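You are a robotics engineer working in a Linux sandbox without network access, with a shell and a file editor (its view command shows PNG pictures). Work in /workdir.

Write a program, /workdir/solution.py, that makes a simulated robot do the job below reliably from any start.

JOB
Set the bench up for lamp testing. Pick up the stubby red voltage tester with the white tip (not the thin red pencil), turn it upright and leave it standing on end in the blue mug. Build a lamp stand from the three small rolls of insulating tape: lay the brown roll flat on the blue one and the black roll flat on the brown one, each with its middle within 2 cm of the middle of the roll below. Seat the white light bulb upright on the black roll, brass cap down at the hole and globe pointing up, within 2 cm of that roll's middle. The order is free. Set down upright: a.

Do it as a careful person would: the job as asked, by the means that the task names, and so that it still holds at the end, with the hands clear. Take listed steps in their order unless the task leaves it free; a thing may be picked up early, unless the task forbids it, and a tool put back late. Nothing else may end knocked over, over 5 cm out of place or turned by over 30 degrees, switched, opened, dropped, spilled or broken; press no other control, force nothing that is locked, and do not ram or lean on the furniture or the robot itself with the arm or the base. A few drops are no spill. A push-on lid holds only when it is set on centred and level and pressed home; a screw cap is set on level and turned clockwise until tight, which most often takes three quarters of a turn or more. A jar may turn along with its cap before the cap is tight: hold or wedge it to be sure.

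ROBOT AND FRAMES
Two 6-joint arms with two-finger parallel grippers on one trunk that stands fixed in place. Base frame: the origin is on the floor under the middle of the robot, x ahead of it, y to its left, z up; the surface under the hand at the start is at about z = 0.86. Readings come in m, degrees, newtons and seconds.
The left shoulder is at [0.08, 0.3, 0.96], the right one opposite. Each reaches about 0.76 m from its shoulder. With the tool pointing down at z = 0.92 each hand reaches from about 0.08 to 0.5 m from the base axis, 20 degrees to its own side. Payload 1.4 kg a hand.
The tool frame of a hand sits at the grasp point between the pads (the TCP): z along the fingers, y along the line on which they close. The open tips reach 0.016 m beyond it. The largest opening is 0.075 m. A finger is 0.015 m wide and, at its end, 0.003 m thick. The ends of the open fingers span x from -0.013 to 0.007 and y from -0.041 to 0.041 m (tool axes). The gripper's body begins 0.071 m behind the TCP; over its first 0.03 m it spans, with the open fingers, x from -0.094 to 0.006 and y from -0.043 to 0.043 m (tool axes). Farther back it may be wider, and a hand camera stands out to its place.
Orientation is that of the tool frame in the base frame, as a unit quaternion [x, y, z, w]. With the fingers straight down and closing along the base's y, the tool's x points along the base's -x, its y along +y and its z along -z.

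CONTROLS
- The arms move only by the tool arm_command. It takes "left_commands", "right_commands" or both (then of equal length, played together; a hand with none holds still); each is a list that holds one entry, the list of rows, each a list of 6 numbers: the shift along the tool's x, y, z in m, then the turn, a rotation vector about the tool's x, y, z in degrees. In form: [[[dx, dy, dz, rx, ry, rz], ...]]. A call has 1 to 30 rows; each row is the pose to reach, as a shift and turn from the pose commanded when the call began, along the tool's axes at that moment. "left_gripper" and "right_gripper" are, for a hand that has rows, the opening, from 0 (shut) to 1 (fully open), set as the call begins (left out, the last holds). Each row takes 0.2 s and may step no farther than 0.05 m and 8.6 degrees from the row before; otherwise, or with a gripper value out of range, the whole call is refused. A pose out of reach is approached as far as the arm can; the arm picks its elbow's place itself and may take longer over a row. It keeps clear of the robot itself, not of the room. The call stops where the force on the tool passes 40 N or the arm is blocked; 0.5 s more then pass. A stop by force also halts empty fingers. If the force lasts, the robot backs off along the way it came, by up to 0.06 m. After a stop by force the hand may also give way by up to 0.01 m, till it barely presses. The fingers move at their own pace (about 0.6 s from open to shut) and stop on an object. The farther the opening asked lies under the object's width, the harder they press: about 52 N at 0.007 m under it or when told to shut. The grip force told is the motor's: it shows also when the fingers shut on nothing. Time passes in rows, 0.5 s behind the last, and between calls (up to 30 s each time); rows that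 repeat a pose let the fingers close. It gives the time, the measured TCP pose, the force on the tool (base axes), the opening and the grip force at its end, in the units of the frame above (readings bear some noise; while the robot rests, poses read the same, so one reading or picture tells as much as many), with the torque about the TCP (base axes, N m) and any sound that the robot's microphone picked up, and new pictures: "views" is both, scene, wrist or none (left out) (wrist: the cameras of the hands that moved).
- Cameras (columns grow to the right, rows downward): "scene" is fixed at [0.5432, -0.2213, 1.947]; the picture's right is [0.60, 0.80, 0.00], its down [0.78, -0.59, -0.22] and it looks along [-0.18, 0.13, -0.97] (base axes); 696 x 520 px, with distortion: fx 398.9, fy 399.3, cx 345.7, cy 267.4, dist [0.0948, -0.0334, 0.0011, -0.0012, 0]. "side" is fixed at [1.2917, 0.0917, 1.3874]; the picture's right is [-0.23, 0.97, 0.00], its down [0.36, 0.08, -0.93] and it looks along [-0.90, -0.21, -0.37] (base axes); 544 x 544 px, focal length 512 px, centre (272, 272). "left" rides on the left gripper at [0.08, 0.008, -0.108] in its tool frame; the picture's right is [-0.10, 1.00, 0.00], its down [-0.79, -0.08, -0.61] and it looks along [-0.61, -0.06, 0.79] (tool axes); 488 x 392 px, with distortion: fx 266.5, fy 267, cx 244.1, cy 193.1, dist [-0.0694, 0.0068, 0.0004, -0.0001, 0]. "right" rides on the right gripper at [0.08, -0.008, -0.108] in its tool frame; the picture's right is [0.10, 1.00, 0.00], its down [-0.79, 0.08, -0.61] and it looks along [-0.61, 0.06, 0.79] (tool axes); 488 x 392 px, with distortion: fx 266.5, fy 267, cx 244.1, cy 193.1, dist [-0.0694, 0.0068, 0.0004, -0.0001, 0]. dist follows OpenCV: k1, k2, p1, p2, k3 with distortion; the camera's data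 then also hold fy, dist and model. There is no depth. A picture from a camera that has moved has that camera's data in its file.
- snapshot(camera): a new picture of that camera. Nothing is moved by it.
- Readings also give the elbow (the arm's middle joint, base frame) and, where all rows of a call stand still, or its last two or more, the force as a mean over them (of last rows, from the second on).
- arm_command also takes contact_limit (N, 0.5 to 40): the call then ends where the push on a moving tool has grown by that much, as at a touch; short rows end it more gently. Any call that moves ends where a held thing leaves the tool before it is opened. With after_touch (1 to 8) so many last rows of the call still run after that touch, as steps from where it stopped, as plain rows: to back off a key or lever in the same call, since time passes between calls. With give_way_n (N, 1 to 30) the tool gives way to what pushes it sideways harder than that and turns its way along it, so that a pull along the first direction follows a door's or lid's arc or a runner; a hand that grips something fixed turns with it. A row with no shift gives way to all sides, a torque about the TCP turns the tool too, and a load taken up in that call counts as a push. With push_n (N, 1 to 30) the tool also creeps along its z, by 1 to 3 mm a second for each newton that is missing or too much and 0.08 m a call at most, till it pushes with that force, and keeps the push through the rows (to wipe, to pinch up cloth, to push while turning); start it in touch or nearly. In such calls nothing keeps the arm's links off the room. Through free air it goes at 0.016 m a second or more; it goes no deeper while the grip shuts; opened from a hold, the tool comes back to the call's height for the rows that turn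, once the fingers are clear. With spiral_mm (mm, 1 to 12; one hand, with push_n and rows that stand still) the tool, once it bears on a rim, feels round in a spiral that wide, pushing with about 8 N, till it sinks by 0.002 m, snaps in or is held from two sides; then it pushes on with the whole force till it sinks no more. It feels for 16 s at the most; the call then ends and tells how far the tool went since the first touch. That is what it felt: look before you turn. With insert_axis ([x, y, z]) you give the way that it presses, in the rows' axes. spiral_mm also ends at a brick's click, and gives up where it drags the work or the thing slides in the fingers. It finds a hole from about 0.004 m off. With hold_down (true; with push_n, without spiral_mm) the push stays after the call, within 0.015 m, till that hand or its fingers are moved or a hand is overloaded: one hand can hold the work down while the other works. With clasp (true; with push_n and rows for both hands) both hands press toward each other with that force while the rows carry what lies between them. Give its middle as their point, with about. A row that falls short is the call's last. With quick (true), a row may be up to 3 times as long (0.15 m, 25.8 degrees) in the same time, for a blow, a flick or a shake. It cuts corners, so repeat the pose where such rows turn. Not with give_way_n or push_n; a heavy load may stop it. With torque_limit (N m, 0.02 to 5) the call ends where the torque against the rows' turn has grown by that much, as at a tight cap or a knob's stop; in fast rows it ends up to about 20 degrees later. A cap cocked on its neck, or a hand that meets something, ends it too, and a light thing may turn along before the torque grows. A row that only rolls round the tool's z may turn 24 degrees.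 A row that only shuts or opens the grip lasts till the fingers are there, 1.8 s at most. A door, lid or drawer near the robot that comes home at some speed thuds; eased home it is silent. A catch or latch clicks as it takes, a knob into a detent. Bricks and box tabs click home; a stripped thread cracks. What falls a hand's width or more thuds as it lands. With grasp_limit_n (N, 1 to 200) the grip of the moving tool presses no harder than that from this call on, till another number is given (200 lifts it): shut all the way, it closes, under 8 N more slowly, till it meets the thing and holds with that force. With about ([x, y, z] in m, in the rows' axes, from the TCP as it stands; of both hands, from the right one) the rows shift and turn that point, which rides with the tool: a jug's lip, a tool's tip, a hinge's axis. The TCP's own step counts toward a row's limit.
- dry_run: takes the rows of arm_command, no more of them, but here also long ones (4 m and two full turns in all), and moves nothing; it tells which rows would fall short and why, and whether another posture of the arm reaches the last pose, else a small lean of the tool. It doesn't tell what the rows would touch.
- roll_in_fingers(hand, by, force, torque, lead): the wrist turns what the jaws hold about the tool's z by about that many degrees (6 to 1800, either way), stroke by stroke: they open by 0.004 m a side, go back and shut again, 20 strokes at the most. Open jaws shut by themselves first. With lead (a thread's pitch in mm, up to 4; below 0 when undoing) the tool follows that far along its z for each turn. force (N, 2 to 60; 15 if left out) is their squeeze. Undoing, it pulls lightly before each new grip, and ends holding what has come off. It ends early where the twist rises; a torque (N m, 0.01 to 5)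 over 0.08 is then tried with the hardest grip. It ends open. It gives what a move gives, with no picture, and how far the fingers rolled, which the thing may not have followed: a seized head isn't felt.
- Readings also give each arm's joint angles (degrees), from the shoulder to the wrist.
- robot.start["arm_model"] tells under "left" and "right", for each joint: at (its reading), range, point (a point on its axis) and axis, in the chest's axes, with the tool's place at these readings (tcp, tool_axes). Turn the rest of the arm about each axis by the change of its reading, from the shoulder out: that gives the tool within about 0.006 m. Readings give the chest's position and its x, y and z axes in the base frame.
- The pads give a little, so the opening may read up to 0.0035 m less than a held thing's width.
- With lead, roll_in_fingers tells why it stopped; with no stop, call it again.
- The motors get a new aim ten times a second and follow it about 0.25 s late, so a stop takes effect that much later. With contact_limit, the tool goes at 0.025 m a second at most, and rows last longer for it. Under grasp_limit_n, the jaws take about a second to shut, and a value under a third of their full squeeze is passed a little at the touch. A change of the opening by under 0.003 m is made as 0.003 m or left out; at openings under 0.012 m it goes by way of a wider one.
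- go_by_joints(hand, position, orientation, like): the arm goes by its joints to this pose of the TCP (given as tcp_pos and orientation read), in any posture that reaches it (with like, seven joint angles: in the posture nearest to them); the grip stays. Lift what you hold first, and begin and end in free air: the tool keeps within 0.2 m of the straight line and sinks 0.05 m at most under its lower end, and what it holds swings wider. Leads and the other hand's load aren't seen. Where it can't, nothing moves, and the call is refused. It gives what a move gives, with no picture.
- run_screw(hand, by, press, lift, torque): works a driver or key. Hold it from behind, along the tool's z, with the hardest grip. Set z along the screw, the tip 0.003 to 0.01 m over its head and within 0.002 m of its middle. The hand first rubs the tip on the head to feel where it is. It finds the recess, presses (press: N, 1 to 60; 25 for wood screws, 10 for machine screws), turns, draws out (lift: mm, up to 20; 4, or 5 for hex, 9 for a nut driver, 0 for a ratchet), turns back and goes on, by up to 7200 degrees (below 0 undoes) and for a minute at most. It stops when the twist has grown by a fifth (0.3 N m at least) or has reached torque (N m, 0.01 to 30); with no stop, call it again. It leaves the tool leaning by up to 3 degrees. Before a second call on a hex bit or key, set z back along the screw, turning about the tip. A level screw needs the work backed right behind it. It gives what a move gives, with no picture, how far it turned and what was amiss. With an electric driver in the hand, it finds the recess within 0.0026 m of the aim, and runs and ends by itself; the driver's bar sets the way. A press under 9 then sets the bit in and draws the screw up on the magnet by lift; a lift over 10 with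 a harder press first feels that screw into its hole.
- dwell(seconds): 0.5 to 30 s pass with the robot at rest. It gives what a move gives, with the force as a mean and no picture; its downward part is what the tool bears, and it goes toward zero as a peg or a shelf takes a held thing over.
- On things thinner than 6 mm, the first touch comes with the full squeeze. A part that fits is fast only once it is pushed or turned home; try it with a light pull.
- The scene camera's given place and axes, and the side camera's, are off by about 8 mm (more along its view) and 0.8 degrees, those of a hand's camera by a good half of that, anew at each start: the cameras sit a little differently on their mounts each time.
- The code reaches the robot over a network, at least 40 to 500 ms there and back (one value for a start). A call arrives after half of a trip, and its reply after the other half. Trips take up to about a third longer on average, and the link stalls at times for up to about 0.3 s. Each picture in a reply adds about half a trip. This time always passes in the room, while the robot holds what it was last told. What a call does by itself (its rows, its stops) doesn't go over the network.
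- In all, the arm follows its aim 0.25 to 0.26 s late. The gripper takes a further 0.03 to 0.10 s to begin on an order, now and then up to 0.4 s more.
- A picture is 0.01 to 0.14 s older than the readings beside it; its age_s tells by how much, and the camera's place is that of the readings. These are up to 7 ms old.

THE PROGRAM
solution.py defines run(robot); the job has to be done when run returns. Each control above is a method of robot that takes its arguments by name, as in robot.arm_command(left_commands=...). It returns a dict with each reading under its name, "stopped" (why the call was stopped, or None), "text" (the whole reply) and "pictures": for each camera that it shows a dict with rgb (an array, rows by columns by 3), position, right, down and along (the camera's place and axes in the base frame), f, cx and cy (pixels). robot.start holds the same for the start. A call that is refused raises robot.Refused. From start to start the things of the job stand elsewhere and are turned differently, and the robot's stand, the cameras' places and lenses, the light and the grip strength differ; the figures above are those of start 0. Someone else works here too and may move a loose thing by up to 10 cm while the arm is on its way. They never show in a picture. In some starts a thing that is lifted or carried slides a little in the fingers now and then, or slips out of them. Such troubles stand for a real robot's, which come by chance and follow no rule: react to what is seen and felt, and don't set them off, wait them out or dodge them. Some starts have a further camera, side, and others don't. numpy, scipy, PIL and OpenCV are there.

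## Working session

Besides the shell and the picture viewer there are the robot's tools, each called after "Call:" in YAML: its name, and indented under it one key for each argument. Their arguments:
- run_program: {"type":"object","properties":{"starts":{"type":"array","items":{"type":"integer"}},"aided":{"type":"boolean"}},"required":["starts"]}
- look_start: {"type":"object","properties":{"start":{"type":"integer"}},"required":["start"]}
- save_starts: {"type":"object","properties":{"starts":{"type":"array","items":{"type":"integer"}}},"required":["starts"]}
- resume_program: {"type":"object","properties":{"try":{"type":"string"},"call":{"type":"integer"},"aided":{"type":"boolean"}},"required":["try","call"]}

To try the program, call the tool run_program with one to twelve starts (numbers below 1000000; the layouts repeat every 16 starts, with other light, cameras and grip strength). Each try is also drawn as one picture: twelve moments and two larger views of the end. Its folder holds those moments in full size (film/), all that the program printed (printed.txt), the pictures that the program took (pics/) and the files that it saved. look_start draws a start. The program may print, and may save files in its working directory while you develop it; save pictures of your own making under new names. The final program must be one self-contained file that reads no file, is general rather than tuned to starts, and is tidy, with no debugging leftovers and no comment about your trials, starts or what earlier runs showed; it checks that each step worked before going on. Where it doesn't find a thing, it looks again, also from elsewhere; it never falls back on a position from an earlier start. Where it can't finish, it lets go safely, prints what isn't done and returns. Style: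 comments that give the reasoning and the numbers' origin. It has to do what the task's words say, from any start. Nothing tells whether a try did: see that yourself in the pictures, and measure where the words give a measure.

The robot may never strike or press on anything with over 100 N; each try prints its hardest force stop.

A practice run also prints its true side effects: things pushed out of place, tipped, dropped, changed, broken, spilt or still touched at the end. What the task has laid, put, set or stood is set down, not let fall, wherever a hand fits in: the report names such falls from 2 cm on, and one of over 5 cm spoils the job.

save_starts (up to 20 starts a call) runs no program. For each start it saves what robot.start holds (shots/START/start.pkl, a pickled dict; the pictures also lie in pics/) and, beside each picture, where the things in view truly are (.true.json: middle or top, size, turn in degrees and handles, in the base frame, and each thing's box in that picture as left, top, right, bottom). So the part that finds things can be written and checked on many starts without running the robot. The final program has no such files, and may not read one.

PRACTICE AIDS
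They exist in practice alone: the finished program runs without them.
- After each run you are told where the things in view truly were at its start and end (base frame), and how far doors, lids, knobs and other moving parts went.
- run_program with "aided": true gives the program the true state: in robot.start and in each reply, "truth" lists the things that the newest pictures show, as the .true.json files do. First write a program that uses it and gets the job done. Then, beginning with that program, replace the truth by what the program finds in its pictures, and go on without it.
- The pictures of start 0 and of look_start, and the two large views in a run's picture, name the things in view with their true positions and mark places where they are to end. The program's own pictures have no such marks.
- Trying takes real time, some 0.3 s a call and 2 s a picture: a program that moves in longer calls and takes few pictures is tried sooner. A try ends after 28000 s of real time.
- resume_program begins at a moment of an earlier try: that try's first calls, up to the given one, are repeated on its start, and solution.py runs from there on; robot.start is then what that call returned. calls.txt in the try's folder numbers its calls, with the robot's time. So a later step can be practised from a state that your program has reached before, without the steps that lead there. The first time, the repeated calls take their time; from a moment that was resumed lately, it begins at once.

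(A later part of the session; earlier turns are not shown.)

Call:
run_program:
  starts: [80,81,98,83,84,85,86,87,88,89,90,91]
  aided: true

```text
start 80: the program ran to its end; ended at 302 s after 156 calls; force stops 0; side effects: none; picture: runs/016_start80/film.png
truly, at the start (base frame, m): voltage pen middle [0.495, 0.206, 0.87], turned -32.0 degrees; mug middle [0.541, 0.058, 0.907], turned -49.0 degrees; roll of insulating tape middle [0.532, -0.203, 0.869], turned -6.0 degrees; roll of insulating tape middle [0.57, -0.078, 0.869], turned 121.0 degrees; roll of insulating tape middle [0.435, -0.219, 0.869], turned -99.0 degrees; lamp marked a middle [0.7, -0.334, 0.906], turned -115.0 degrees; voltage pen power switch middle [0.465, 0.225, 0.884], turned to -7.0 degrees (shut -7.0, open 7.0); right rail screw middle [0.791, 0.22, 0.903], slid to 0.0 (shut 0.0, open 0.016); carcass rail middle [0.8, 0.3, 0.878], turned -93.0 degrees; right rail bracket middle [0.804, 0.22, 0.903], turned to -0.0 degrees (shut 0.0, open 90.0); front leg plate middle [0.78, -0.52, 0.877], turned -90.0 degrees; left dowel middle [0.794, 0.09, 0.906], slid to 0.0 (shut 0.0, open 0.012)
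truly, at the end (base frame, m): voltage pen middle [0.513, 0.078, 0.941], turned 160.0 degrees; mug middle [0.541, 0.058, 0.907], turned -49.0 degrees; roll of insulating tape middle [0.572, -0.077, 0.888], turned 4.0 degrees; roll of insulating tape middle [0.57, -0.078, 0.869], turned 121.0 degrees; roll of insulating tape middle [0.576, -0.075, 0.907], turned -89.0 degrees; lamp marked a middle [0.577, -0.077, 0.963], turned -95.0 degrees
truly, parts that move: voltage pen power switch turns from -7 (shut) to 7 (open) degrees: -7 at the start, -7 to -7 on the way, -7 at the end; right rail screw slides from 0 (shut) to 16 (open) mm: 0 at the start, 0 to 0 on the way, 0 at the end; right rail bracket turns from 0 (shut) to 90 (open) degrees: -0 at the start, -0 to -0 on the way, -0 at the end; left dowel slides from 0 (shut) to 12 (open) mm: 0 at the start, 0 to 0 on the way, 0 at the end; left rail screw slides from 0 (shut) to 16 (open) mm: 0 at the start, 0 to 0 on the way, 0 at the end; left rail bracket turns from 0 (shut) to 90 (open) degrees: -0 at the start, -0 to -0 on the way, -0 at the end; right dowel slides from 0 (shut) to 12 (open) mm: 0 at the start, 0 to 0 on the way, 0 at the end
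The bench is set up for lamp testing.

start 81: the program ran to its end; ended at 455 s after 219 calls; force stops 0; side effects: none; picture: runs/016_start81/film.png
truly, at the start (base frame, m): voltage pen middle [0.486, 0.214, 0.87], turned 23.0 degrees; mug middle [0.607, 0.072, 0.907], turned 2.0 degrees; roll of insulating tape middle [0.551, -0.267, 0.869], turned 6.0 degrees; roll of insulating tape middle [0.581, -0.045, 0.869], turned -75.0 degrees; roll of insulating tape middle [0.438, -0.013, 0.869], turned -34.0 degrees; lamp marked a middle [0.723, -0.22, 0.906], turned -33.0 degrees; voltage pen power switch middle [0.454, 0.2, 0.884], turned to -7.0 degrees (shut -7.0, open 7.0); carcass rail middle [0.8, 0.3, 0.878], turned -93.0 degrees; left rail screw middle [0.799, 0.38, 0.903], slid to 0.0 (shut 0.0, open 0.016); right rail bracket middle [0.804, 0.22, 0.903], turned to -0.0 degrees (shut 0.0, open 90.0); left rail bracket middle [0.812, 0.379, 0.903], turned to -0.0 degrees (shut 0.0, open 90.0); front leg plate middle [0.78, -0.52, 0.877], turned -90.0 degrees
truly, at the end (base frame, m): voltage pen middle [0.575, 0.073, 0.939], turned 157.0 degrees; mug middle [0.607, 0.072, 0.907], turned 3.0 degrees; roll of insulating tape middle [0.581, -0.039, 0.888], turned 63.0 degrees; roll of insulating tape middle [0.58, -0.044, 0.869], turned -76.0 degrees; roll of insulating tape middle [0.579, -0.039, 0.907], turned -26.0 degrees; lamp marked a middle [0.577, -0.036, 0.963], turned -3.0 degrees
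truly, parts that move: voltage pen power switch turns from -7 (shut) to 7 (open) degrees: -7 at the start, -7 to -7 on the way, -7 at the end; left rail screw slides from 0 (shut) to 16 (open) mm: 0 at the start, 0 to 0 on the way, 0 at the end; right rail bracket turns from 0 (shut) to 90 (open) degrees: -0 at the start, -0 to -0 on the way, -0 at the end; left rail bracket turns from 0 (shut) to 90 (open) degrees: -0 at the start, -0 to -0 on the way, -0 at the end; left dowel slides from 0 (shut) to 12 (open) mm: 0 at the start, 0 to 0 on the way, 0 at the end; right dowel slides from 0 (shut) to 12 (open) mm: 0 at the start, 0 to 0 on the way, 0 at the end; right rail screw slides from 0 (shut) to 16 (open) mm: 0 at the start, 0 to 0 on the way, 0 at the end
While trying to stand the voltage tester in the mug: the tester has moved.
While trying to stand the voltage tester in the mug: the tester has moved.
While trying to stand the voltage tester in the mug: the tester has moved.
While trying to stand the voltage tester in the mug: the tester has moved.
While trying to stand the voltage tester in the mug: the tester has moved.
The bench is set up for lamp testing.

start 98: the program ran to its end; ended at 308 s after 156 calls; force stops 0; side effects: none; picture: runs/016_start98/film.png
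truly, at the start (base frame, m): voltage pen middle [0.654, 0.32, 0.87], turned 105.0 degrees; mug middle [0.566, 0.107, 0.907], turned 153.0 degrees; roll of insulating tape middle [0.594, -0.223, 0.869], turned -50.0 degrees; roll of insulating tape middle [0.62, -0.027, 0.869], turned -26.0 degrees; roll of insulating tape middle [0.481, -0.144, 0.869], turned -8.0 degrees; lamp marked a middle [0.772, -0.28, 0.906], turned -3.0 degrees; voltage pen power switch middle [0.663, 0.286, 0.884], turned to -7.0 degrees (shut -7.0, open 7.0)
truly, at the end (base frame, m): voltage pen middle [0.582, 0.097, 0.942], turned 134.0 degrees; mug middle [0.566, 0.107, 0.907], turned 153.0 degrees; roll of insulating tape middle [0.621, -0.023, 0.888], turned -31.0 degrees; roll of insulating tape middle [0.621, -0.026, 0.869], turned -26.0 degrees; roll of insulating tape middle [0.622, -0.022, 0.907], turned 11.0 degrees; lamp marked a middle [0.622, -0.023, 0.963], turned 27.0 degrees
truly, parts that move: voltage pen power switch turns from -7 (shut) to 7 (open) degrees: -7 at the start, -7 to -7 on the way, -7 at the end; left rail bracket turns from 0 (shut) to 90 (open) degrees: -0 at the start, -0 to -0 on the way, -0 at the end; right rail bracket turns from 0 (shut) to 90 (open) degrees: -0 at the start, -0 to -0 on the way, -0 at the end; right rail screw slides from 0 (shut) to 16 (open) mm: 0 at the start, 0 to 0 on the way, 0 at the end; left rail screw slides from 0 (shut) to 16 (open) mm: 0 at the start, 0 to 0 on the way, 0 at the end; right dowel slides from 0 (shut) to 12 (open) mm: 0 at the start, 0 to 0 on the way, 0 at the end; left dowel slides from 0 (shut) to 12 (open) mm: 0 at the start, 0 to 0 on the way, 0 at the end
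The bench is set up for lamp testing.

start 83: the program ran to its end; ended at 270 s after 161 calls; force stops 0; side effects: none; picture: runs/016_start83/film.png
truly, at the start (base frame, m): voltage pen middle [0.548, 0.223, 0.87], turned -12.0 degrees; mug middle [0.713, -0.052, 0.907], turned -105.0 degrees; roll of insulating tape middle [0.567, -0.383, 0.869], turned -125.0 degrees; roll of insulating tape middle [0.59, -0.186, 0.869], turned -82.0 degrees; roll of insulating tape middle [0.487, -0.05, 0.869], turned -131.0 degrees; lamp marked a middle [0.706, -0.37, 0.906], turned -133.0 degrees; voltage pen power switch middle [0.513, 0.23, 0.884], turned to -7.0 degrees (shut -7.0, open 7.0)
truly, at the end (base frame, m): voltage pen middle [0.703, -0.025, 0.941], turned 151.0 degrees; mug middle [0.713, -0.052, 0.907], turned -104.0 degrees; roll of insulating tape middle [0.591, -0.186, 0.888], turned -103.0 degrees; roll of insulating tape middle [0.59, -0.186, 0.869], turned -82.0 degrees; roll of insulating tape middle [0.59, -0.186, 0.907], turned -151.0 degrees; lamp marked a middle [0.586, -0.185, 0.963], turned -113.0 degrees
truly, parts that move: voltage pen power switch turns from -7 (shut) to 7 (open) degrees: -7 at the start, -7 to -7 on the way, -7 at the end; right rail screw slides from 0 (shut) to 16 (open) mm: 0 at the start, 0 to 0 on the way, 0 at the end; left rail screw slides from 0 (shut) to 16 (open) mm: 0 at the start, 0 to 0 on the way, 0 at the end; right rail bracket turns from 0 (shut) to 90 (open) degrees: -0 at the start, -0 to -0 on the way, -0 at the end; left rail bracket turns from 0 (shut) to 90 (open) degrees: -0 at the start, -0 to -0 on the way, -0 at the end; left dowel slides from 0 (shut) to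 12 (open) mm: 0 at the start, 0 to 0 on the way, 0 at the end; right dowel slides from 0 (shut) to 12 (open) mm: 0 at the start, 0 to 0 on the way, 0 at the end; hot glue gun trigger slides from 0 (shut) to 8 (open) mm: -0 at the start, -0 to -0 on the way, -0 at the end
The bench is set up for lamp testing.

start 84: the program ran to its end; ended at 222 s after 140 calls; force stops 0; side effects: none; picture: runs/016_start84/film.png
truly, at the start (base frame, m): voltage pen middle [0.4, 0.147, 0.87], turned -58.0 degrees; mug middle [0.589, 0.181, 0.907], turned 14.0 degrees; roll of insulating tape middle [0.386, -0.229, 0.869], turned 91.0 degrees; roll of insulating tape middle [0.512, -0.035, 0.869], turned -11.0 degrees; roll of insulating tape middle [0.392, -0.048, 0.869], turned 4.0 degrees; lamp marked a middle [0.587, -0.172, 0.906], turned 103.0 degrees; voltage pen power switch middle [0.381, 0.177, 0.884], turned to -7.0 degrees (shut -7.0, open 7.0); right rail screw middle [0.741, 0.27, 0.903], slid to 0.0 (shut 0.0, open 0.016); carcass rail middle [0.75, 0.35, 0.878], turned -93.0 degrees; right rail bracket middle [0.754, 0.27, 0.903], turned to -0.0 degrees (shut 0.0, open 90.0); left rail screw middle [0.749, 0.43, 0.903], slid to 0.0 (shut 0.0, open 0.016); left dowel middle [0.744, 0.14, 0.906], slid to 0.0 (shut 0.0, open 0.012); left rail bracket middle [0.762, 0.429, 0.903], turned to -0.0 degrees (shut 0.0, open 90.0); dowelled rail middle [0.75, 0.07, 0.878], turned -85.0 degrees
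truly, at the end (base frame, m): voltage pen middle [0.554, 0.178, 0.942], turned 168.0 degrees; mug middle [0.589, 0.181, 0.907], turned 14.0 degrees; roll of insulating tape middle [0.513, -0.034, 0.888], turned 114.0 degrees; roll of insulating tape middle [0.512, -0.035, 0.869], turned -11.0 degrees; roll of insulating tape middle [0.516, -0.034, 0.907], turned -5.0 degrees; lamp marked a middle [0.519, -0.032, 0.963], turned 123.0 degrees
truly, parts that move: voltage pen power switch turns from -7 (shut) to 7 (open) degrees: -7 at the start, -7 to -7 on the way, -7 at the end; right rail screw slides from 0 (shut) to 16 (open) mm: 0 at the start, 0 to 0 on the way, 0 at the end; right rail bracket turns from 0 (shut) to 90 (open) degrees: -0 at the start, -0 to -0 on the way, -0 at the end; left rail screw slides from 0 (shut) to 16 (open) mm: 0 at the start, 0 to 0 on the way, 0 at the end; left dowel slides from 0 (shut) to 12 (open) mm: 0 at the start, 0 to 0 on the way, 0 at the end; left rail bracket turns from 0 (shut) to 90 (open) degrees: -0 at the start, -0 to -0 on the way, -0 at the end; right dowel slides from 0 (shut) to 12 (open) mm: 0 at the start, 0 to 0 on the way, 0 at the end
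The bench is set up for lamp testing.

start 85: the program ran to its end; ended at 298 s after 164 calls; force stops 0; side effects: none; picture: runs/016_start85/film.png
truly, at the start (base frame, m): voltage pen middle [0.515, 0.117, 0.87], turned -76.0 degrees; mug middle [0.64, -0.028, 0.907], turned 1.0 degrees; roll of insulating tape middle [0.461, -0.197, 0.869], turned 78.0 degrees; roll of insulating tape middle [0.633, -0.237, 0.869], turned -112.0 degrees; roll of insulating tape middle [0.485, -0.086, 0.869], turned -94.0 degrees; lamp marked a middle [0.633, -0.369, 0.906], turned 93.0 degrees; voltage pen power switch middle [0.506, 0.151, 0.884], turned to -7.0 degrees (shut -7.0, open 7.0); carcass rail middle [0.8, 0.25, 0.878], turned -93.0 degrees
truly, at the end (base frame, m): voltage pen middle [0.629, -0.035, 0.942], turned 77.0 degrees; mug middle [0.64, -0.028, 0.907], turned 1.0 degrees; roll of insulating tape middle [0.635, -0.238, 0.888], turned 68.0 degrees; roll of insulating tape middle [0.633, -0.237, 0.869], turned -112.0 degrees; roll of insulating tape middle [0.639, -0.239, 0.907], turned -114.0 degrees; lamp marked a middle [0.636, -0.239, 0.963], turned 113.0 degrees
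truly, parts that move: voltage pen power switch turns from -7 (shut) to 7 (open) degrees: -7 at the start, -7 to -7 on the way, -7 at the end; left dowel slides from 0 (shut) to 12 (open) mm: 0 at the start, 0 to 0 on the way, 0 at the end; right dowel slides from 0 (shut) to 12 (open) mm: 0 at the start, 0 to 0 on the way, 0 at the end; right rail screw slides from 0 (shut) to 16 (open) mm: 0 at the start, 0 to 0 on the way, 0 at the end; left rail screw slides from 0 (shut) to 16 (open) mm: 0 at the start, 0 to 0 on the way, 0 at the end; right rail bracket turns from 0 (shut) to 90 (open) degrees: -0 at the start, -0 to -0 on the way, -0 at the end; left rail bracket turns from 0 (shut) to 90 (open) degrees: -0 at the start, -0 to -0 on the way, -0 at the end; hot glue gun trigger slides from 0 (shut) to 8 (open) mm: -0 at the start, -0 to -0 on the way, -0 at the end
The bench is set up for lamp testing.

start 86: the program ran to its end; ended at 314 s after 167 calls; force stops 0; side effects: none; picture: runs/016_start86/film.png
truly, at the start (base frame, m): voltage pen middle [0.55, 0.275, 0.87], turned -27.0 degrees; mug middle [0.667, 0.079, 0.907], turned -179.0 degrees; roll of insulating tape middle [0.593, -0.137, 0.869], turned 71.0 degrees; roll of insulating tape middle [0.446, -0.1, 0.869], turned -148.0 degrees; roll of insulating tape middle [0.528, 0.008, 0.869], turned 154.0 degrees; lamp marked a middle [0.728, -0.258, 0.906], turned 95.0 degrees; voltage pen power switch middle [0.519, 0.291, 0.884], turned to -7.0 degrees (shut -7.0, open 7.0); front leg plate middle [0.78, -0.52, 0.877], turned -90.0 degrees
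truly, at the end (base frame, m): voltage pen middle [0.667, 0.083, 0.942], turned 162.0 degrees; mug middle [0.667, 0.079, 0.907], turned -179.0 degrees; roll of insulating tape middle [0.445, -0.101, 0.888], turned 71.0 degrees; roll of insulating tape middle [0.446, -0.1, 0.869], turned -148.0 degrees; roll of insulating tape middle [0.447, -0.106, 0.907], turned 143.0 degrees; lamp marked a middle [0.448, -0.107, 0.963], turned 115.0 degrees
truly, parts that move: voltage pen power switch turns from -7 (shut) to 7 (open) degrees: -7 at the start, -7 to -7 on the way, -7 at the end; right rail screw slides from 0 (shut) to 16 (open) mm: 0 at the start, 0 to 0 on the way, 0 at the end; left rail screw slides from 0 (shut) to 16 (open) mm: 0 at the start, 0 to 0 on the way, 0 at the end; right rail bracket turns from 0 (shut) to 90 (open) degrees: -0 at the start, -0 to -0 on the way, -0 at the end; left rail bracket turns from 0 (shut) to 90 (open) degrees: -0 at the start, -0 to -0 on the way, -0 at the end; left dowel slides from 0 (shut) to 12 (open) mm: 0 at the start, 0 to 0 on the way, 0 at the end; right dowel slides from 0 (shut) to 12 (open) mm: 0 at the start, 0 to 0 on the way, 0 at the end
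The bench is set up for lamp testing.

start 87: the program ran to its end; ended at 230 s after 137 calls; force stops 0; side effects: none; picture: runs/016_start87/film.png
truly, at the start (base frame, m): voltage pen middle [0.5, 0.183, 0.87], turned 61.0 degrees; mug middle [0.62, 0.025, 0.907], turned 44.0 degrees; roll of insulating tape middle [0.467, -0.32, 0.869], turned 77.0 degrees; roll of insulating tape middle [0.565, -0.113, 0.869], turned 13.0 degrees; roll of insulating tape middle [0.453, -0.019, 0.869], turned 40.0 degrees; lamp marked a middle [0.635, -0.272, 0.906], turned 112.0 degrees; voltage pen power switch middle [0.483, 0.153, 0.884], turned to -7.0 degrees (shut -7.0, open 7.0); right rail screw middle [0.791, 0.22, 0.903], slid to 0.0 (shut 0.0, open 0.016); carcass rail middle [0.8, 0.3, 0.878], turned -93.0 degrees; right rail bracket middle [0.804, 0.22, 0.903], turned to -0.0 degrees (shut 0.0, open 90.0); front leg plate middle [0.78, -0.52, 0.877], turned -90.0 degrees
truly, at the end (base frame, m): voltage pen middle [0.591, 0.017, 0.941], turned 156.0 degrees; mug middle [0.62, 0.025, 0.907], turned 44.0 degrees; roll of insulating tape middle [0.57, -0.108, 0.888], turned 118.0 degrees; roll of insulating tape middle [0.565, -0.113, 0.869], turned 13.0 degrees; roll of insulating tape middle [0.573, -0.107, 0.907], turned 61.0 degrees; lamp marked a middle [0.573, -0.107, 0.963], turned 131.0 degrees
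truly, parts that move: voltage pen power switch turns from -7 (shut) to 7 (open) degrees: -7 at the start, -7 to -7 on the way, -7 at the end; right rail screw slides from 0 (shut) to 16 (open) mm: 0 at the start, 0 to 0 on the way, 0 at the end; right rail bracket turns from 0 (shut) to 90 (open) degrees: -0 at the start, -0 to -0 on the way, -0 at the end; left dowel slides from 0 (shut) to 12 (open) mm: 0 at the start, 0 to 0 on the way, 0 at the end; right dowel slides from 0 (shut) to 12 (open) mm: 0 at the start, 0 to 0 on the way, 0 at the end; left rail screw slides from 0 (shut) to 16 (open) mm: 0 at the start, 0 to 0 on the way, 0 at the end; left rail bracket turns from 0 (shut) to 90 (open) degrees: -0 at the start, -0 to -0 on the way, -0 at the end
The bench is set up for lamp testing.

start 88: the program ran to its end; ended at 254 s after 133 calls; force stops 0; side effects: none; picture: runs/016_start88/film.png
truly, at the start (base frame, m): voltage pen middle [0.485, 0.194, 0.87], turned 69.0 degrees; mug middle [0.675, -0.028, 0.907], turned -109.0 degrees; roll of insulating tape middle [0.482, -0.182, 0.869], turned -160.0 degrees; roll of insulating tape middle [0.595, -0.275, 0.869], turned 59.0 degrees; roll of insulating tape middle [0.464, -0.06, 0.869], turned 137.0 degrees; lamp marked a middle [0.487, -0.306, 0.906], turned -101.0 degrees; voltage pen power switch middle [0.473, 0.161, 0.884], turned to -7.0 degrees (shut -7.0, open 7.0); left rail screw middle [0.799, 0.33, 0.903], slid to 0.0 (shut 0.0, open 0.016); carcass rail middle [0.8, 0.25, 0.878], turned -93.0 degrees; right rail screw middle [0.791, 0.17, 0.903], slid to 0.0 (shut 0.0, open 0.016); left rail bracket middle [0.812, 0.329, 0.903], turned to -0.0 degrees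 (shut 0.0, open 90.0); right rail bracket middle [0.804, 0.17, 0.903], turned to -0.0 degrees (shut 0.0, open 90.0)
truly, at the end (base frame, m): voltage pen middle [0.678, -0.01, 0.942], turned -155.0 degrees; mug middle [0.675, -0.028, 0.907], turned -109.0 degrees; roll of insulating tape middle [0.595, -0.272, 0.888], turned 173.0 degrees; roll of insulating tape middle [0.595, -0.275, 0.869], turned 59.0 degrees; roll of insulating tape middle [0.598, -0.273, 0.907], turned 98.0 degrees; lamp marked a middle [0.594, -0.273, 0.963], turned -101.0 degrees
truly, parts that move: voltage pen power switch turns from -7 (shut) to 7 (open) degrees: -7 at the start, -7 to -7 on the way, -7 at the end; left rail screw slides from 0 (shut) to 16 (open) mm: 0 at the start, 0 to 0 on the way, 0 at the end; right rail screw slides from 0 (shut) to 16 (open) mm: 0 at the start, 0 to 0 on the way, 0 at the end; left rail bracket turns from 0 (shut) to 90 (open) degrees: -0 at the start, -0 to -0 on the way, -0 at the end; right rail bracket turns from 0 (shut) to 90 (open) degrees: -0 at the start, -0 to -0 on the way, -0 at the end; left dowel slides from 0 (shut) to 12 (open) mm: 0 at the start, 0 to 0 on the way, 0 at the end; right dowel slides from 0 (shut) to 12 (open) mm: 0 at the start, 0 to 0 on the way, 0 at the end
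The bench is set up for lamp testing.

start 89: the program ran to its end; ended at 323 s after 158 calls; force stops 0; side effects: none; picture: runs/016_start89/film.png
truly, at the start (base frame, m): voltage pen middle [0.503, 0.137, 0.87], turned -177.0 degrees; mug middle [0.65, 0.029, 0.907], turned 85.0 degrees; roll of insulating tape middle [0.409, -0.245, 0.869], turned -8.0 degrees; roll of insulating tape middle [0.475, -0.138, 0.869], turned -172.0 degrees; roll of insulating tape middle [0.426, 0.001, 0.869], turned 10.0 degrees; lamp marked a middle [0.53, -0.311, 0.906], turned 106.0 degrees; voltage pen power switch middle [0.538, 0.139, 0.884], turned to -7.0 degrees (shut -7.0, open 7.0); right rail screw middle [0.741, 0.27, 0.903], slid to 0.0 (shut 0.0, open 0.016); carcass rail middle [0.75, 0.35, 0.878], turned -93.0 degrees; right rail bracket middle [0.754, 0.27, 0.903], turned to -0.0 degrees (shut 0.0, open 90.0); left rail screw middle [0.749, 0.43, 0.903], slid to 0.0 (shut 0.0, open 0.016); left dowel middle [0.744, 0.14, 0.906], slid to 0.0 (shut 0.0, open 0.012); left rail bracket middle [0.762, 0.429, 0.903], turned to -0.0 degrees (shut 0.0, open 90.0); dowelled rail middle [0.75, 0.07, 0.878], turned -85.0 degrees
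truly, at the end (base frame, m): voltage pen middle [0.639, 0.02, 0.939], turned 149.0 degrees; mug middle [0.651, 0.029, 0.907], turned 84.0 degrees; roll of insulating tape middle [0.475, -0.14, 0.888], turned 3.0 degrees; roll of insulating tape middle [0.475, -0.138, 0.869], turned -172.0 degrees; roll of insulating tape middle [0.475, -0.139, 0.907], turned -10.0 degrees; lamp marked a middle [0.476, -0.14, 0.963], turned 126.0 degrees
truly, parts that move: voltage pen power switch turns from -7 (shut) to 7 (open) degrees: -7 at the start, -7 to -7 on the way, -7 at the end; right rail screw slides from 0 (shut) to 16 (open) mm: 0 at the start, 0 to 0 on the way, 0 at the end; right rail bracket turns from 0 (shut) to 90 (open) degrees: -0 at the start, -0 to -0 on the way, -0 at the end; left rail screw slides from 0 (shut) to 16 (open) mm: 0 at the start, 0 to 0 on the way, 0 at the end; left dowel slides from 0 (shut) to 12 (open) mm: 0 at the start, 0 to 0 on the way, 0 at the end; left rail bracket turns from 0 (shut) to 90 (open) degrees: -0 at the start, -0 to -0 on the way, -0 at the end; right dowel slides from 0 (shut) to 12 (open) mm: 0 at the start, 0 to 0 on the way, 0 at the end; hot glue gun trigger slides from 0 (shut) to 8 (open) mm: -0 at the start, -0 to -0 on the way, -0 at the end
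The bench is set up for lamp testing.

start 90: the program ran to its end; ended at 260 s after 149 calls; force stops 0; side effects: none; picture: runs/016_start90/film.png
truly, at the start (base frame, m): voltage pen middle [0.435, 0.318, 0.87], turned 117.0 degrees; mug middle [0.683, 0.019, 0.907], turned -84.0 degrees; roll of insulating tape middle [0.442, -0.168, 0.869], turned -115.0 degrees; roll of insulating tape middle [0.567, -0.05, 0.869], turned 159.0 degrees; roll of insulating tape middle [0.427, 0.008, 0.869], turned 87.0 degrees; lamp marked a middle [0.658, -0.26, 0.906], turned 40.0 degrees; voltage pen power switch middle [0.451, 0.287, 0.884], turned to -7.0 degrees (shut -7.0, open 7.0); front leg plate middle [0.78, -0.47, 0.877], turned -90.0 degrees
truly, at the end (base frame, m): voltage pen middle [0.664, 0.034, 0.942], turned 150.0 degrees; mug middle [0.683, 0.019, 0.907], turned -84.0 degrees; roll of insulating tape middle [0.571, -0.046, 0.888], turned -109.0 degrees; roll of insulating tape middle [0.567, -0.05, 0.869], turned 159.0 degrees; roll of insulating tape middle [0.573, -0.049, 0.907], turned 67.0 degrees; lamp marked a middle [0.574, -0.047, 0.963], turned 71.0 degrees
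truly, parts that move: voltage pen power switch turns from -7 (shut) to 7 (open) degrees: -7 at the start, -7 to -6.9 on the way, -6.9 at the end; right rail screw slides from 0 (shut) to 16 (open) mm: 0 at the start, 0 to 0 on the way, 0 at the end; left rail screw slides from 0 (shut) to 16 (open) mm: 0 at the start, 0 to 0 on the way, 0 at the end; right rail bracket turns from 0 (shut) to 90 (open) degrees: -0 at the start, -0 to -0 on the way, -0 at the end; left rail bracket turns from 0 (shut) to 90 (open) degrees: -0 at the start, -0 to -0 on the way, -0 at the end; left dowel slides from 0 (shut) to 12 (open) mm: 0 at the start, 0 to 0 on the way, 0 at the end; right dowel slides from 0 (shut) to 12 (open) mm: 0 at the start, 0 to 0 on the way, 0 at the end; hot glue gun trigger slides from 0 (shut) to 8 (open) mm: -0 at the start, -0 to -0 on the way, -0 at the end
While trying to stand the voltage tester in the mug: the tester has moved.
The bench is set up for lamp testing.

start 91: the program ran to its end; ended at 367 s after 184 calls; force stops 0; side effects: none; picture: runs/016_start91/film.png
truly, at the start (base frame, m): voltage pen middle [0.547, 0.276, 0.87], turned -170.0 degrees; mug middle [0.589, 0.144, 0.907], turned 50.0 degrees; roll of insulating tape middle [0.484, -0.331, 0.869], turned 63.0 degrees; roll of insulating tape middle [0.546, -0.087, 0.869], turned 18.0 degrees; roll of insulating tape middle [0.42, -0.016, 0.869], turned -157.0 degrees; lamp marked a middle [0.699, -0.272, 0.906], turned 180.0 degrees; voltage pen power switch middle [0.582, 0.282, 0.884], turned to -7.0 degrees (shut -7.0, open 7.0); front leg plate middle [0.73, -0.52, 0.877], turned -90.0 degrees; left rail screw middle [0.749, 0.38, 0.903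], slid to 0.0 (shut 0.0, open 0.016); drawer front middle [0.75, 0.66, 0.869], turned -86.0 degrees; left rail bracket middle [0.762, 0.379, 0.903], turned to -0.0 degrees (shut 0.0, open 90.0); right dowel middle [0.756, -0.05, 0.906], slid to 0.0 (shut 0.0, open 0.012); carcass rail middle [0.75, 0.3, 0.878], turned -93.0 degrees
truly, at the end (base frame, m): voltage pen middle [0.561, 0.137, 0.942], turned 154.0 degrees; mug middle [0.589, 0.144, 0.907], turned 50.0 degrees; roll of insulating tape middle [0.549, -0.084, 0.888], turned 89.0 degrees; roll of insulating tape middle [0.546, -0.087, 0.869], turned 18.0 degrees; roll of insulating tape middle [0.552, -0.084, 0.907], turned -177.0 degrees; lamp marked a middle [0.551, -0.086, 0.963], turned -160.0 degrees
truly, parts that move: voltage pen power switch turns from -7 (shut) to 7 (open) degrees: -7 at the start, -7 to -7 on the way, -7 at the end; left rail screw slides from 0 (shut) to 16 (open) mm: 0 at the start, 0 to 0 on the way, 0 at the end; left rail bracket turns from 0 (shut) to 90 (open) degrees: -0 at the start, -0 to -0 on the way, -0 at the end; right dowel slides from 0 (shut) to 12 (open) mm: 0 at the start, 0 to 0 on the way, 0 at the end; right rail screw slides from 0 (shut) to 16 (open) mm: 0 at the start, 0 to 0 on the way, 0 at the end; right rail bracket turns from 0 (shut) to 90 (open) degrees: -0 at the start, -0 to -0 on the way, -0 at the end; left dowel slides from 0 (shut) to 12 (open) mm: 0 at the start, 0 to 0 on the way, 0 at the end
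While trying to stand the voltage tester in the mug: the tester has moved.
While trying to stand the voltage tester in the mug: the tester slipped out of the fingers.
The bench is set up for lamp testing.
```

```bash
cd /workdir; grep -v "settle\|travel" runs/016_start81/log.txt | cut -c1-190 | head -72
```

```text
[0 0]       TRUTH voltage [0.486, 0.214, 0.87] yaw 23.0 tilt 0 [0.86, 0.88]
[0 0]       TRUTH mug [0.607, 0.072, 0.907] yaw 2.0 tilt 0 [0.86, 0.955]
[0 0]       TRUTH roll of [0.551, -0.267, 0.869] yaw 6.0 tilt 0 [0.86, 0.879]
[0 0]       TRUTH roll of [0.581, -0.045, 0.869] yaw -75.0 tilt 0 [0.86, 0.879]
[0 0]       TRUTH roll of [0.438, -0.013, 0.869] yaw -34.0 tilt 0 [0.86, 0.879]
[0 0]       TRUTH lamp ma [0.723, -0.22, 0.906] yaw -33.0 tilt 0 [0.86, 0.953]
[4 12] mounts (array([-2.3,  1. ,  1.3]), 0.69) (array([-4.2,  3.9, -2.6]), 0.68)
[5 12] survey None ['blu', 'bro', 'bla', 'mug', 'bul', 'tes']  WIDE-blu:0.82 WIDE-bro:0.98 WIDE-bla:0.87 WIDE-mug:0.81 WIDE-bul:0.74 WIDE-tes:0.81 blu[582.1 -38.2 860. ] bro[ 551.4 -259.5  8
[5 12] plan tester ('left', 'cost 3.4', array([  0. ,  -0. , -31.3]), 'stop', None)
[5 12] ===== tester 
[7 25] survey 0.14 ['blu', 'bro', 'bla', 'mug', 'bul']  blu:0.80 bro:0.98 bla:0.85 gla:0.80 whi:0.74 red:0.51 WIDE-tes:0.21
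[8 27] look tester moved 1.1 at [420.2 194.2 870. ] rel [-40.5 -40.8 125.8] shift [ 3.5  7.9 -1.9] twist [-0.5 -1.8  0.5] scores  tes:0.84 bla:0.75
[8 27] plan tester ('left', 'cost 3.9', array([  2.5,  -4.3, -30.7]), 'stop', None)
[9 31]       TRUTH voltage [0.492, 0.131, 0.87] yaw 8.0 tilt 0 [0.86, 0.88]
[12 34] look tester moved None at [420.2 194.2 870. ] rel [74.1  1.4 40.7] shift [ 3.5  7.9 -1.9] twist [-0.5 -1.8  0.5] scores  tes:0.00
[12 34] TROUBLE the tester has moved
[14 41] update tester [  1.1 -65.2   0.5]
[14 41] survey None ['blu', 'bro', 'bla', 'mug', 'bul', 'tes']  blu:0.80 bro:0.99 bla:0.88 gla:0.80 whi:0.74 red:0.00 WIDE-tes:0.76 blu[582.1 -38.2 860. ] bro[ 551.4 -259.5  860. ] bla[439.7
[14 41] plan tester ('left', 'cost 8.0', array([ 36.8,  17. , -21.3]), 'stop', (array([455. , 299.6, 870. ]), 80))
[14 41] ===== tester 
[16 58] survey 0.14 ['blu', 'bro', 'bla', 'mug', 'bul', 'tes']  blu:0.79 bro:0.99 bla:0.89 gla:0.79 whi:0.74 red:0.63
[17 59] look tester moved 1.4 at [419.8 129.6 870. ] rel [ 58.6  -9.8 120.3] shift [-0.6  7.5 -1.2] twist [-1.2 -1.7 -0.4] scores  tes:0.72 bla:0.92 mug:0.86
[17 59] plan tester ('left', 'cost 7.9', array([ 36.9,  16.6, -20.8]), 'stop', (array([453.7, 299.2, 870. ]), 80))
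[21 72] look tester moved None at [419.8 129.6 870. ] rel [ 75.3   0.5 -17.3] shift [-0.6  7.5 -1.2] twist [-1.2 -1.7 -0.4] scores  tes:0.28
[21 72] TROUBLE the tester has moved
[24 80] survey None ['blu', 'bro', 'bla', 'mug', 'bul', 'tes']  blu:0.81 bro:0.99 bla:0.88 gla:0.81 whi:0.74 red:0.76 blu[582.1 -38.2 860. ] bro[ 551.4 -259.5  860. ] bla[439.7  -4.7 860. ] 
[24 80] plan tester ('left', 'cost 7.9', array([ 36.9,  16.6, -20.8]), 'stop', (array([453.7, 299.2, 870. ]), 80))
[24 80] ===== tester 
[26 94] survey 0.14 ['blu', 'bro', 'bla', 'mug', 'bul', 'tes']  blu:0.79 bro:0.99 bla:0.89 gla:0.80 whi:0.74 red:0.63
[27 95] look tester moved 0.4 at [419.5 129.5 870. ] rel [ 58.7 -11.8 117.1] shift [-1.7  6.9 -1. ] twist [-1.2 -1.5 -0.5] scores  tes:0.76 bla:0.93 mug:0.85
[27 95] plan tester ('left', 'cost 8.1', array([ 36.9,  16.6, -20.9]), 'stop', (array([453.3, 339.1, 870. ]), 80))
[31 107] look tester moved None at [419.5 129.5 870. ] rel [ 76.4   0.5 -18.8] shift [-1.7  6.9 -1. ] twist [-1.2 -1.5 -0.5] scores  tes:0.22
[31 107] TROUBLE the tester has moved
[34 115] survey None ['blu', 'bro', 'bla', 'mug', 'bul', 'tes']  blu:0.80 bro:0.98 bla:0.88 gla:0.81 whi:0.74 red:0.77 blu[582.1 -38.2 860. ] bro[ 551.4 -259.5  860. ] bla[439.7  -4.7 860. ]
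[34 115] plan tester ('left', 'cost 8.1', array([ 36.9,  16.6, -20.9]), 'stop', (array([453.3, 339.1, 870. ]), 80))
[34 115] ===== tester 
[36 129] survey 0.14 ['blu', 'bro', 'bla', 'mug', 'bul', 'tes']  blu:0.79 bro:0.99 bla:0.88 gla:0.80 whi:0.74 red:0.64
[37 130] look tester moved 0.3 at [419.2 129.3 870. ] rel [ 59.9 -10.7 115.2] shift [-2.1  7.1 -0.8] twist [-1.3 -1.6 -0.6] scores  tes:0.77 bla:0.93 mug:0.85
[37 130] plan tester ('left', 'cost 8.1', array([ 36.9,  16.7, -20.9]), 'stop', (array([453.1, 339. , 870. ]), 80))
[40 141] look tester moved None at [419.2 129.3 870. ] rel [ 75.6   0.4 -16.7] shift [-2.1  7.1 -0.8] twist [-1.3 -1.6 -0.6] scores  tes:0.28
[40 141] TROUBLE the tester has moved
[43 150] survey None ['blu', 'bro', 'bla', 'mug', 'bul', 'tes']  blu:0.80 bro:0.99 bla:0.88 gla:0.81 whi:0.74 red:0.77 blu[582.1 -38.2 860. ] bro[ 551.4 -259.5  860. ] bla[439.7  -4.7 860. ]
[43 150] plan tester ('left', 'cost 8.1', array([ 36.9,  16.7, -20.9]), 'stop', (array([453.1, 339. , 870. ]), 80))
[43 150] ===== tester 
[45 163] survey 0.14 ['blu', 'bro', 'bla', 'mug', 'bul', 'tes']  blu:0.80 bro:0.99 bla:0.88 gla:0.80 whi:0.74 red:0.63
[46 164] look tester moved 0.2 at [419.  129.3 870. ] rel [ 60.2 -12.5 114.7] shift [-1.9  7.1 -0.7] twist [-1.4 -1.5 -0.5] scores  tes:0.79 bla:0.94 mug:0.85
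[46 164] plan tester ('left', 'cost 8.6', array([ 36.9,  16.7, -20.9]), 'stop', (array([452.9, 219. , 870. ]), -80))
[50 176] look tester moved None at [419.  129.3 870. ] rel [ 76.1   0.2 -17. ] shift [-1.9  7.1 -0.7] twist [-1.4 -1.5 -0.5] scores  tes:0.22
[50 176] TROUBLE the tester has moved
[53 184] survey None ['blu', 'bro', 'bla', 'mug', 'bul', 'tes']  blu:0.80 bro:0.99 bla:0.88 gla:0.81 whi:0.74 red:0.77 blu[582.1 -38.2 860. ] bro[ 551.4 -259.5  860. ] bla[439.7  -4.7 860. ]
[53 184] plan tester ('left', 'cost 8.4', array([ 36.9,  16.7, -20.9]), 'stop', (array([452.9, 259. , 870. ]), -80))
[53 184] ===== tester 
[55 197] survey 0.14 ['blu', 'bro', 'bla', 'mug', 'bul', 'tes']  blu:0.79 bro:0.99 bla:0.88 gla:0.80 whi:0.74 red:0.63
[56 198] look tester moved 0.2 at [418.8 129.3 870. ] rel [ 62.7 -11.7 116.1] shift [-2.   6.8 -1. ] twist [-1.4 -1.5 -0.5] scores  tes:0.72 bla:0.92 mug:0.86
[56 198] plan tester ('left', 'cost 8.4', array([ 36.9,  16.7, -20.9]), 'stop', (array([452.7, 259. , 870. ]), -80))
[59 209] look tester moved 0.0 at [418.8 129.3 870. ] rel [ 78.2  -0.1 -16.8] shift [-2.   6.8 -1. ] twist [-1.4 -1.5 -0.5] scores  tes:0.32
[60 211]   grip 0.04 -> 40.0 N 0.1 F [-0.5, 0.2, 0.9]
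[63 214] look tester moved 0.0 at [418.8 129.3 870. ] rel [ 77.6   0.6 -35.9] shift [-2.   6.8 -1. ] twist [-1.4 -1.5 -0.5] scores  tes:0.32
[66 217] look tester moved None at [418.8 129.3 870. ] rel [ 82.3   0.8 -56.5] shift [-2.   6.8 -1. ] twist [-1.4 -1.5 -0.5] scores  tes:0.24
[67 219]       TRUTH voltage [0.492, 0.13, 0.87] yaw 7.0 tilt 0 [0.86, 0.88]
[67 219]   grip 0.0 -> 23.3 N 40.4 F [4.0, -2.6, -0.7]
[68 221]       TRUTH voltage [0.489, 0.13, 0.896] yaw 8.0 tilt 1 [0.885, 0.907]
[69 222] hold tester True pad in thing [  9.3   0.2 100.5] lean 130.3 side -0.6 w 23.3
[70 222] survey 0.14 ['blu', 'bro', 'bla', 'mug', 'bul']  blu:0.79 bro:0.99 bla:0.84 gla:0.70 whi:0.74
[71 228]       TRUTH voltage [0.452, 0.258, 0.895] yaw -78.0 tilt 0 [0.885, 0.906]
[72 228] hold tester True pad in thing [  8.8  -0.1 103.5] lean 130.6 side -1.2 w 23.3
[73 230]       TRUTH voltage [0.452, 0.257, 0.885] yaw -78.0 tilt 0 [0.875, 0.895]
[74 231]       TRUTH voltage [0.452, 0.257, 0.872] yaw -78.0 tilt 0 [0.862, 0.882]
[74 231]   release tester foot [439.7 333.4 868.1] F [-1.3, 0.2, 1.0]
[75 233]   grip 0.048100000000000004 -> 48.2 N 0.1 F [-0.4, 0.0, 1.7]
[76 235] plan tester ('left', 'cost 2.3', array([-1.7,  4.7, 70.1]), 'stop', None)
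[76 235] ===== tester 
```

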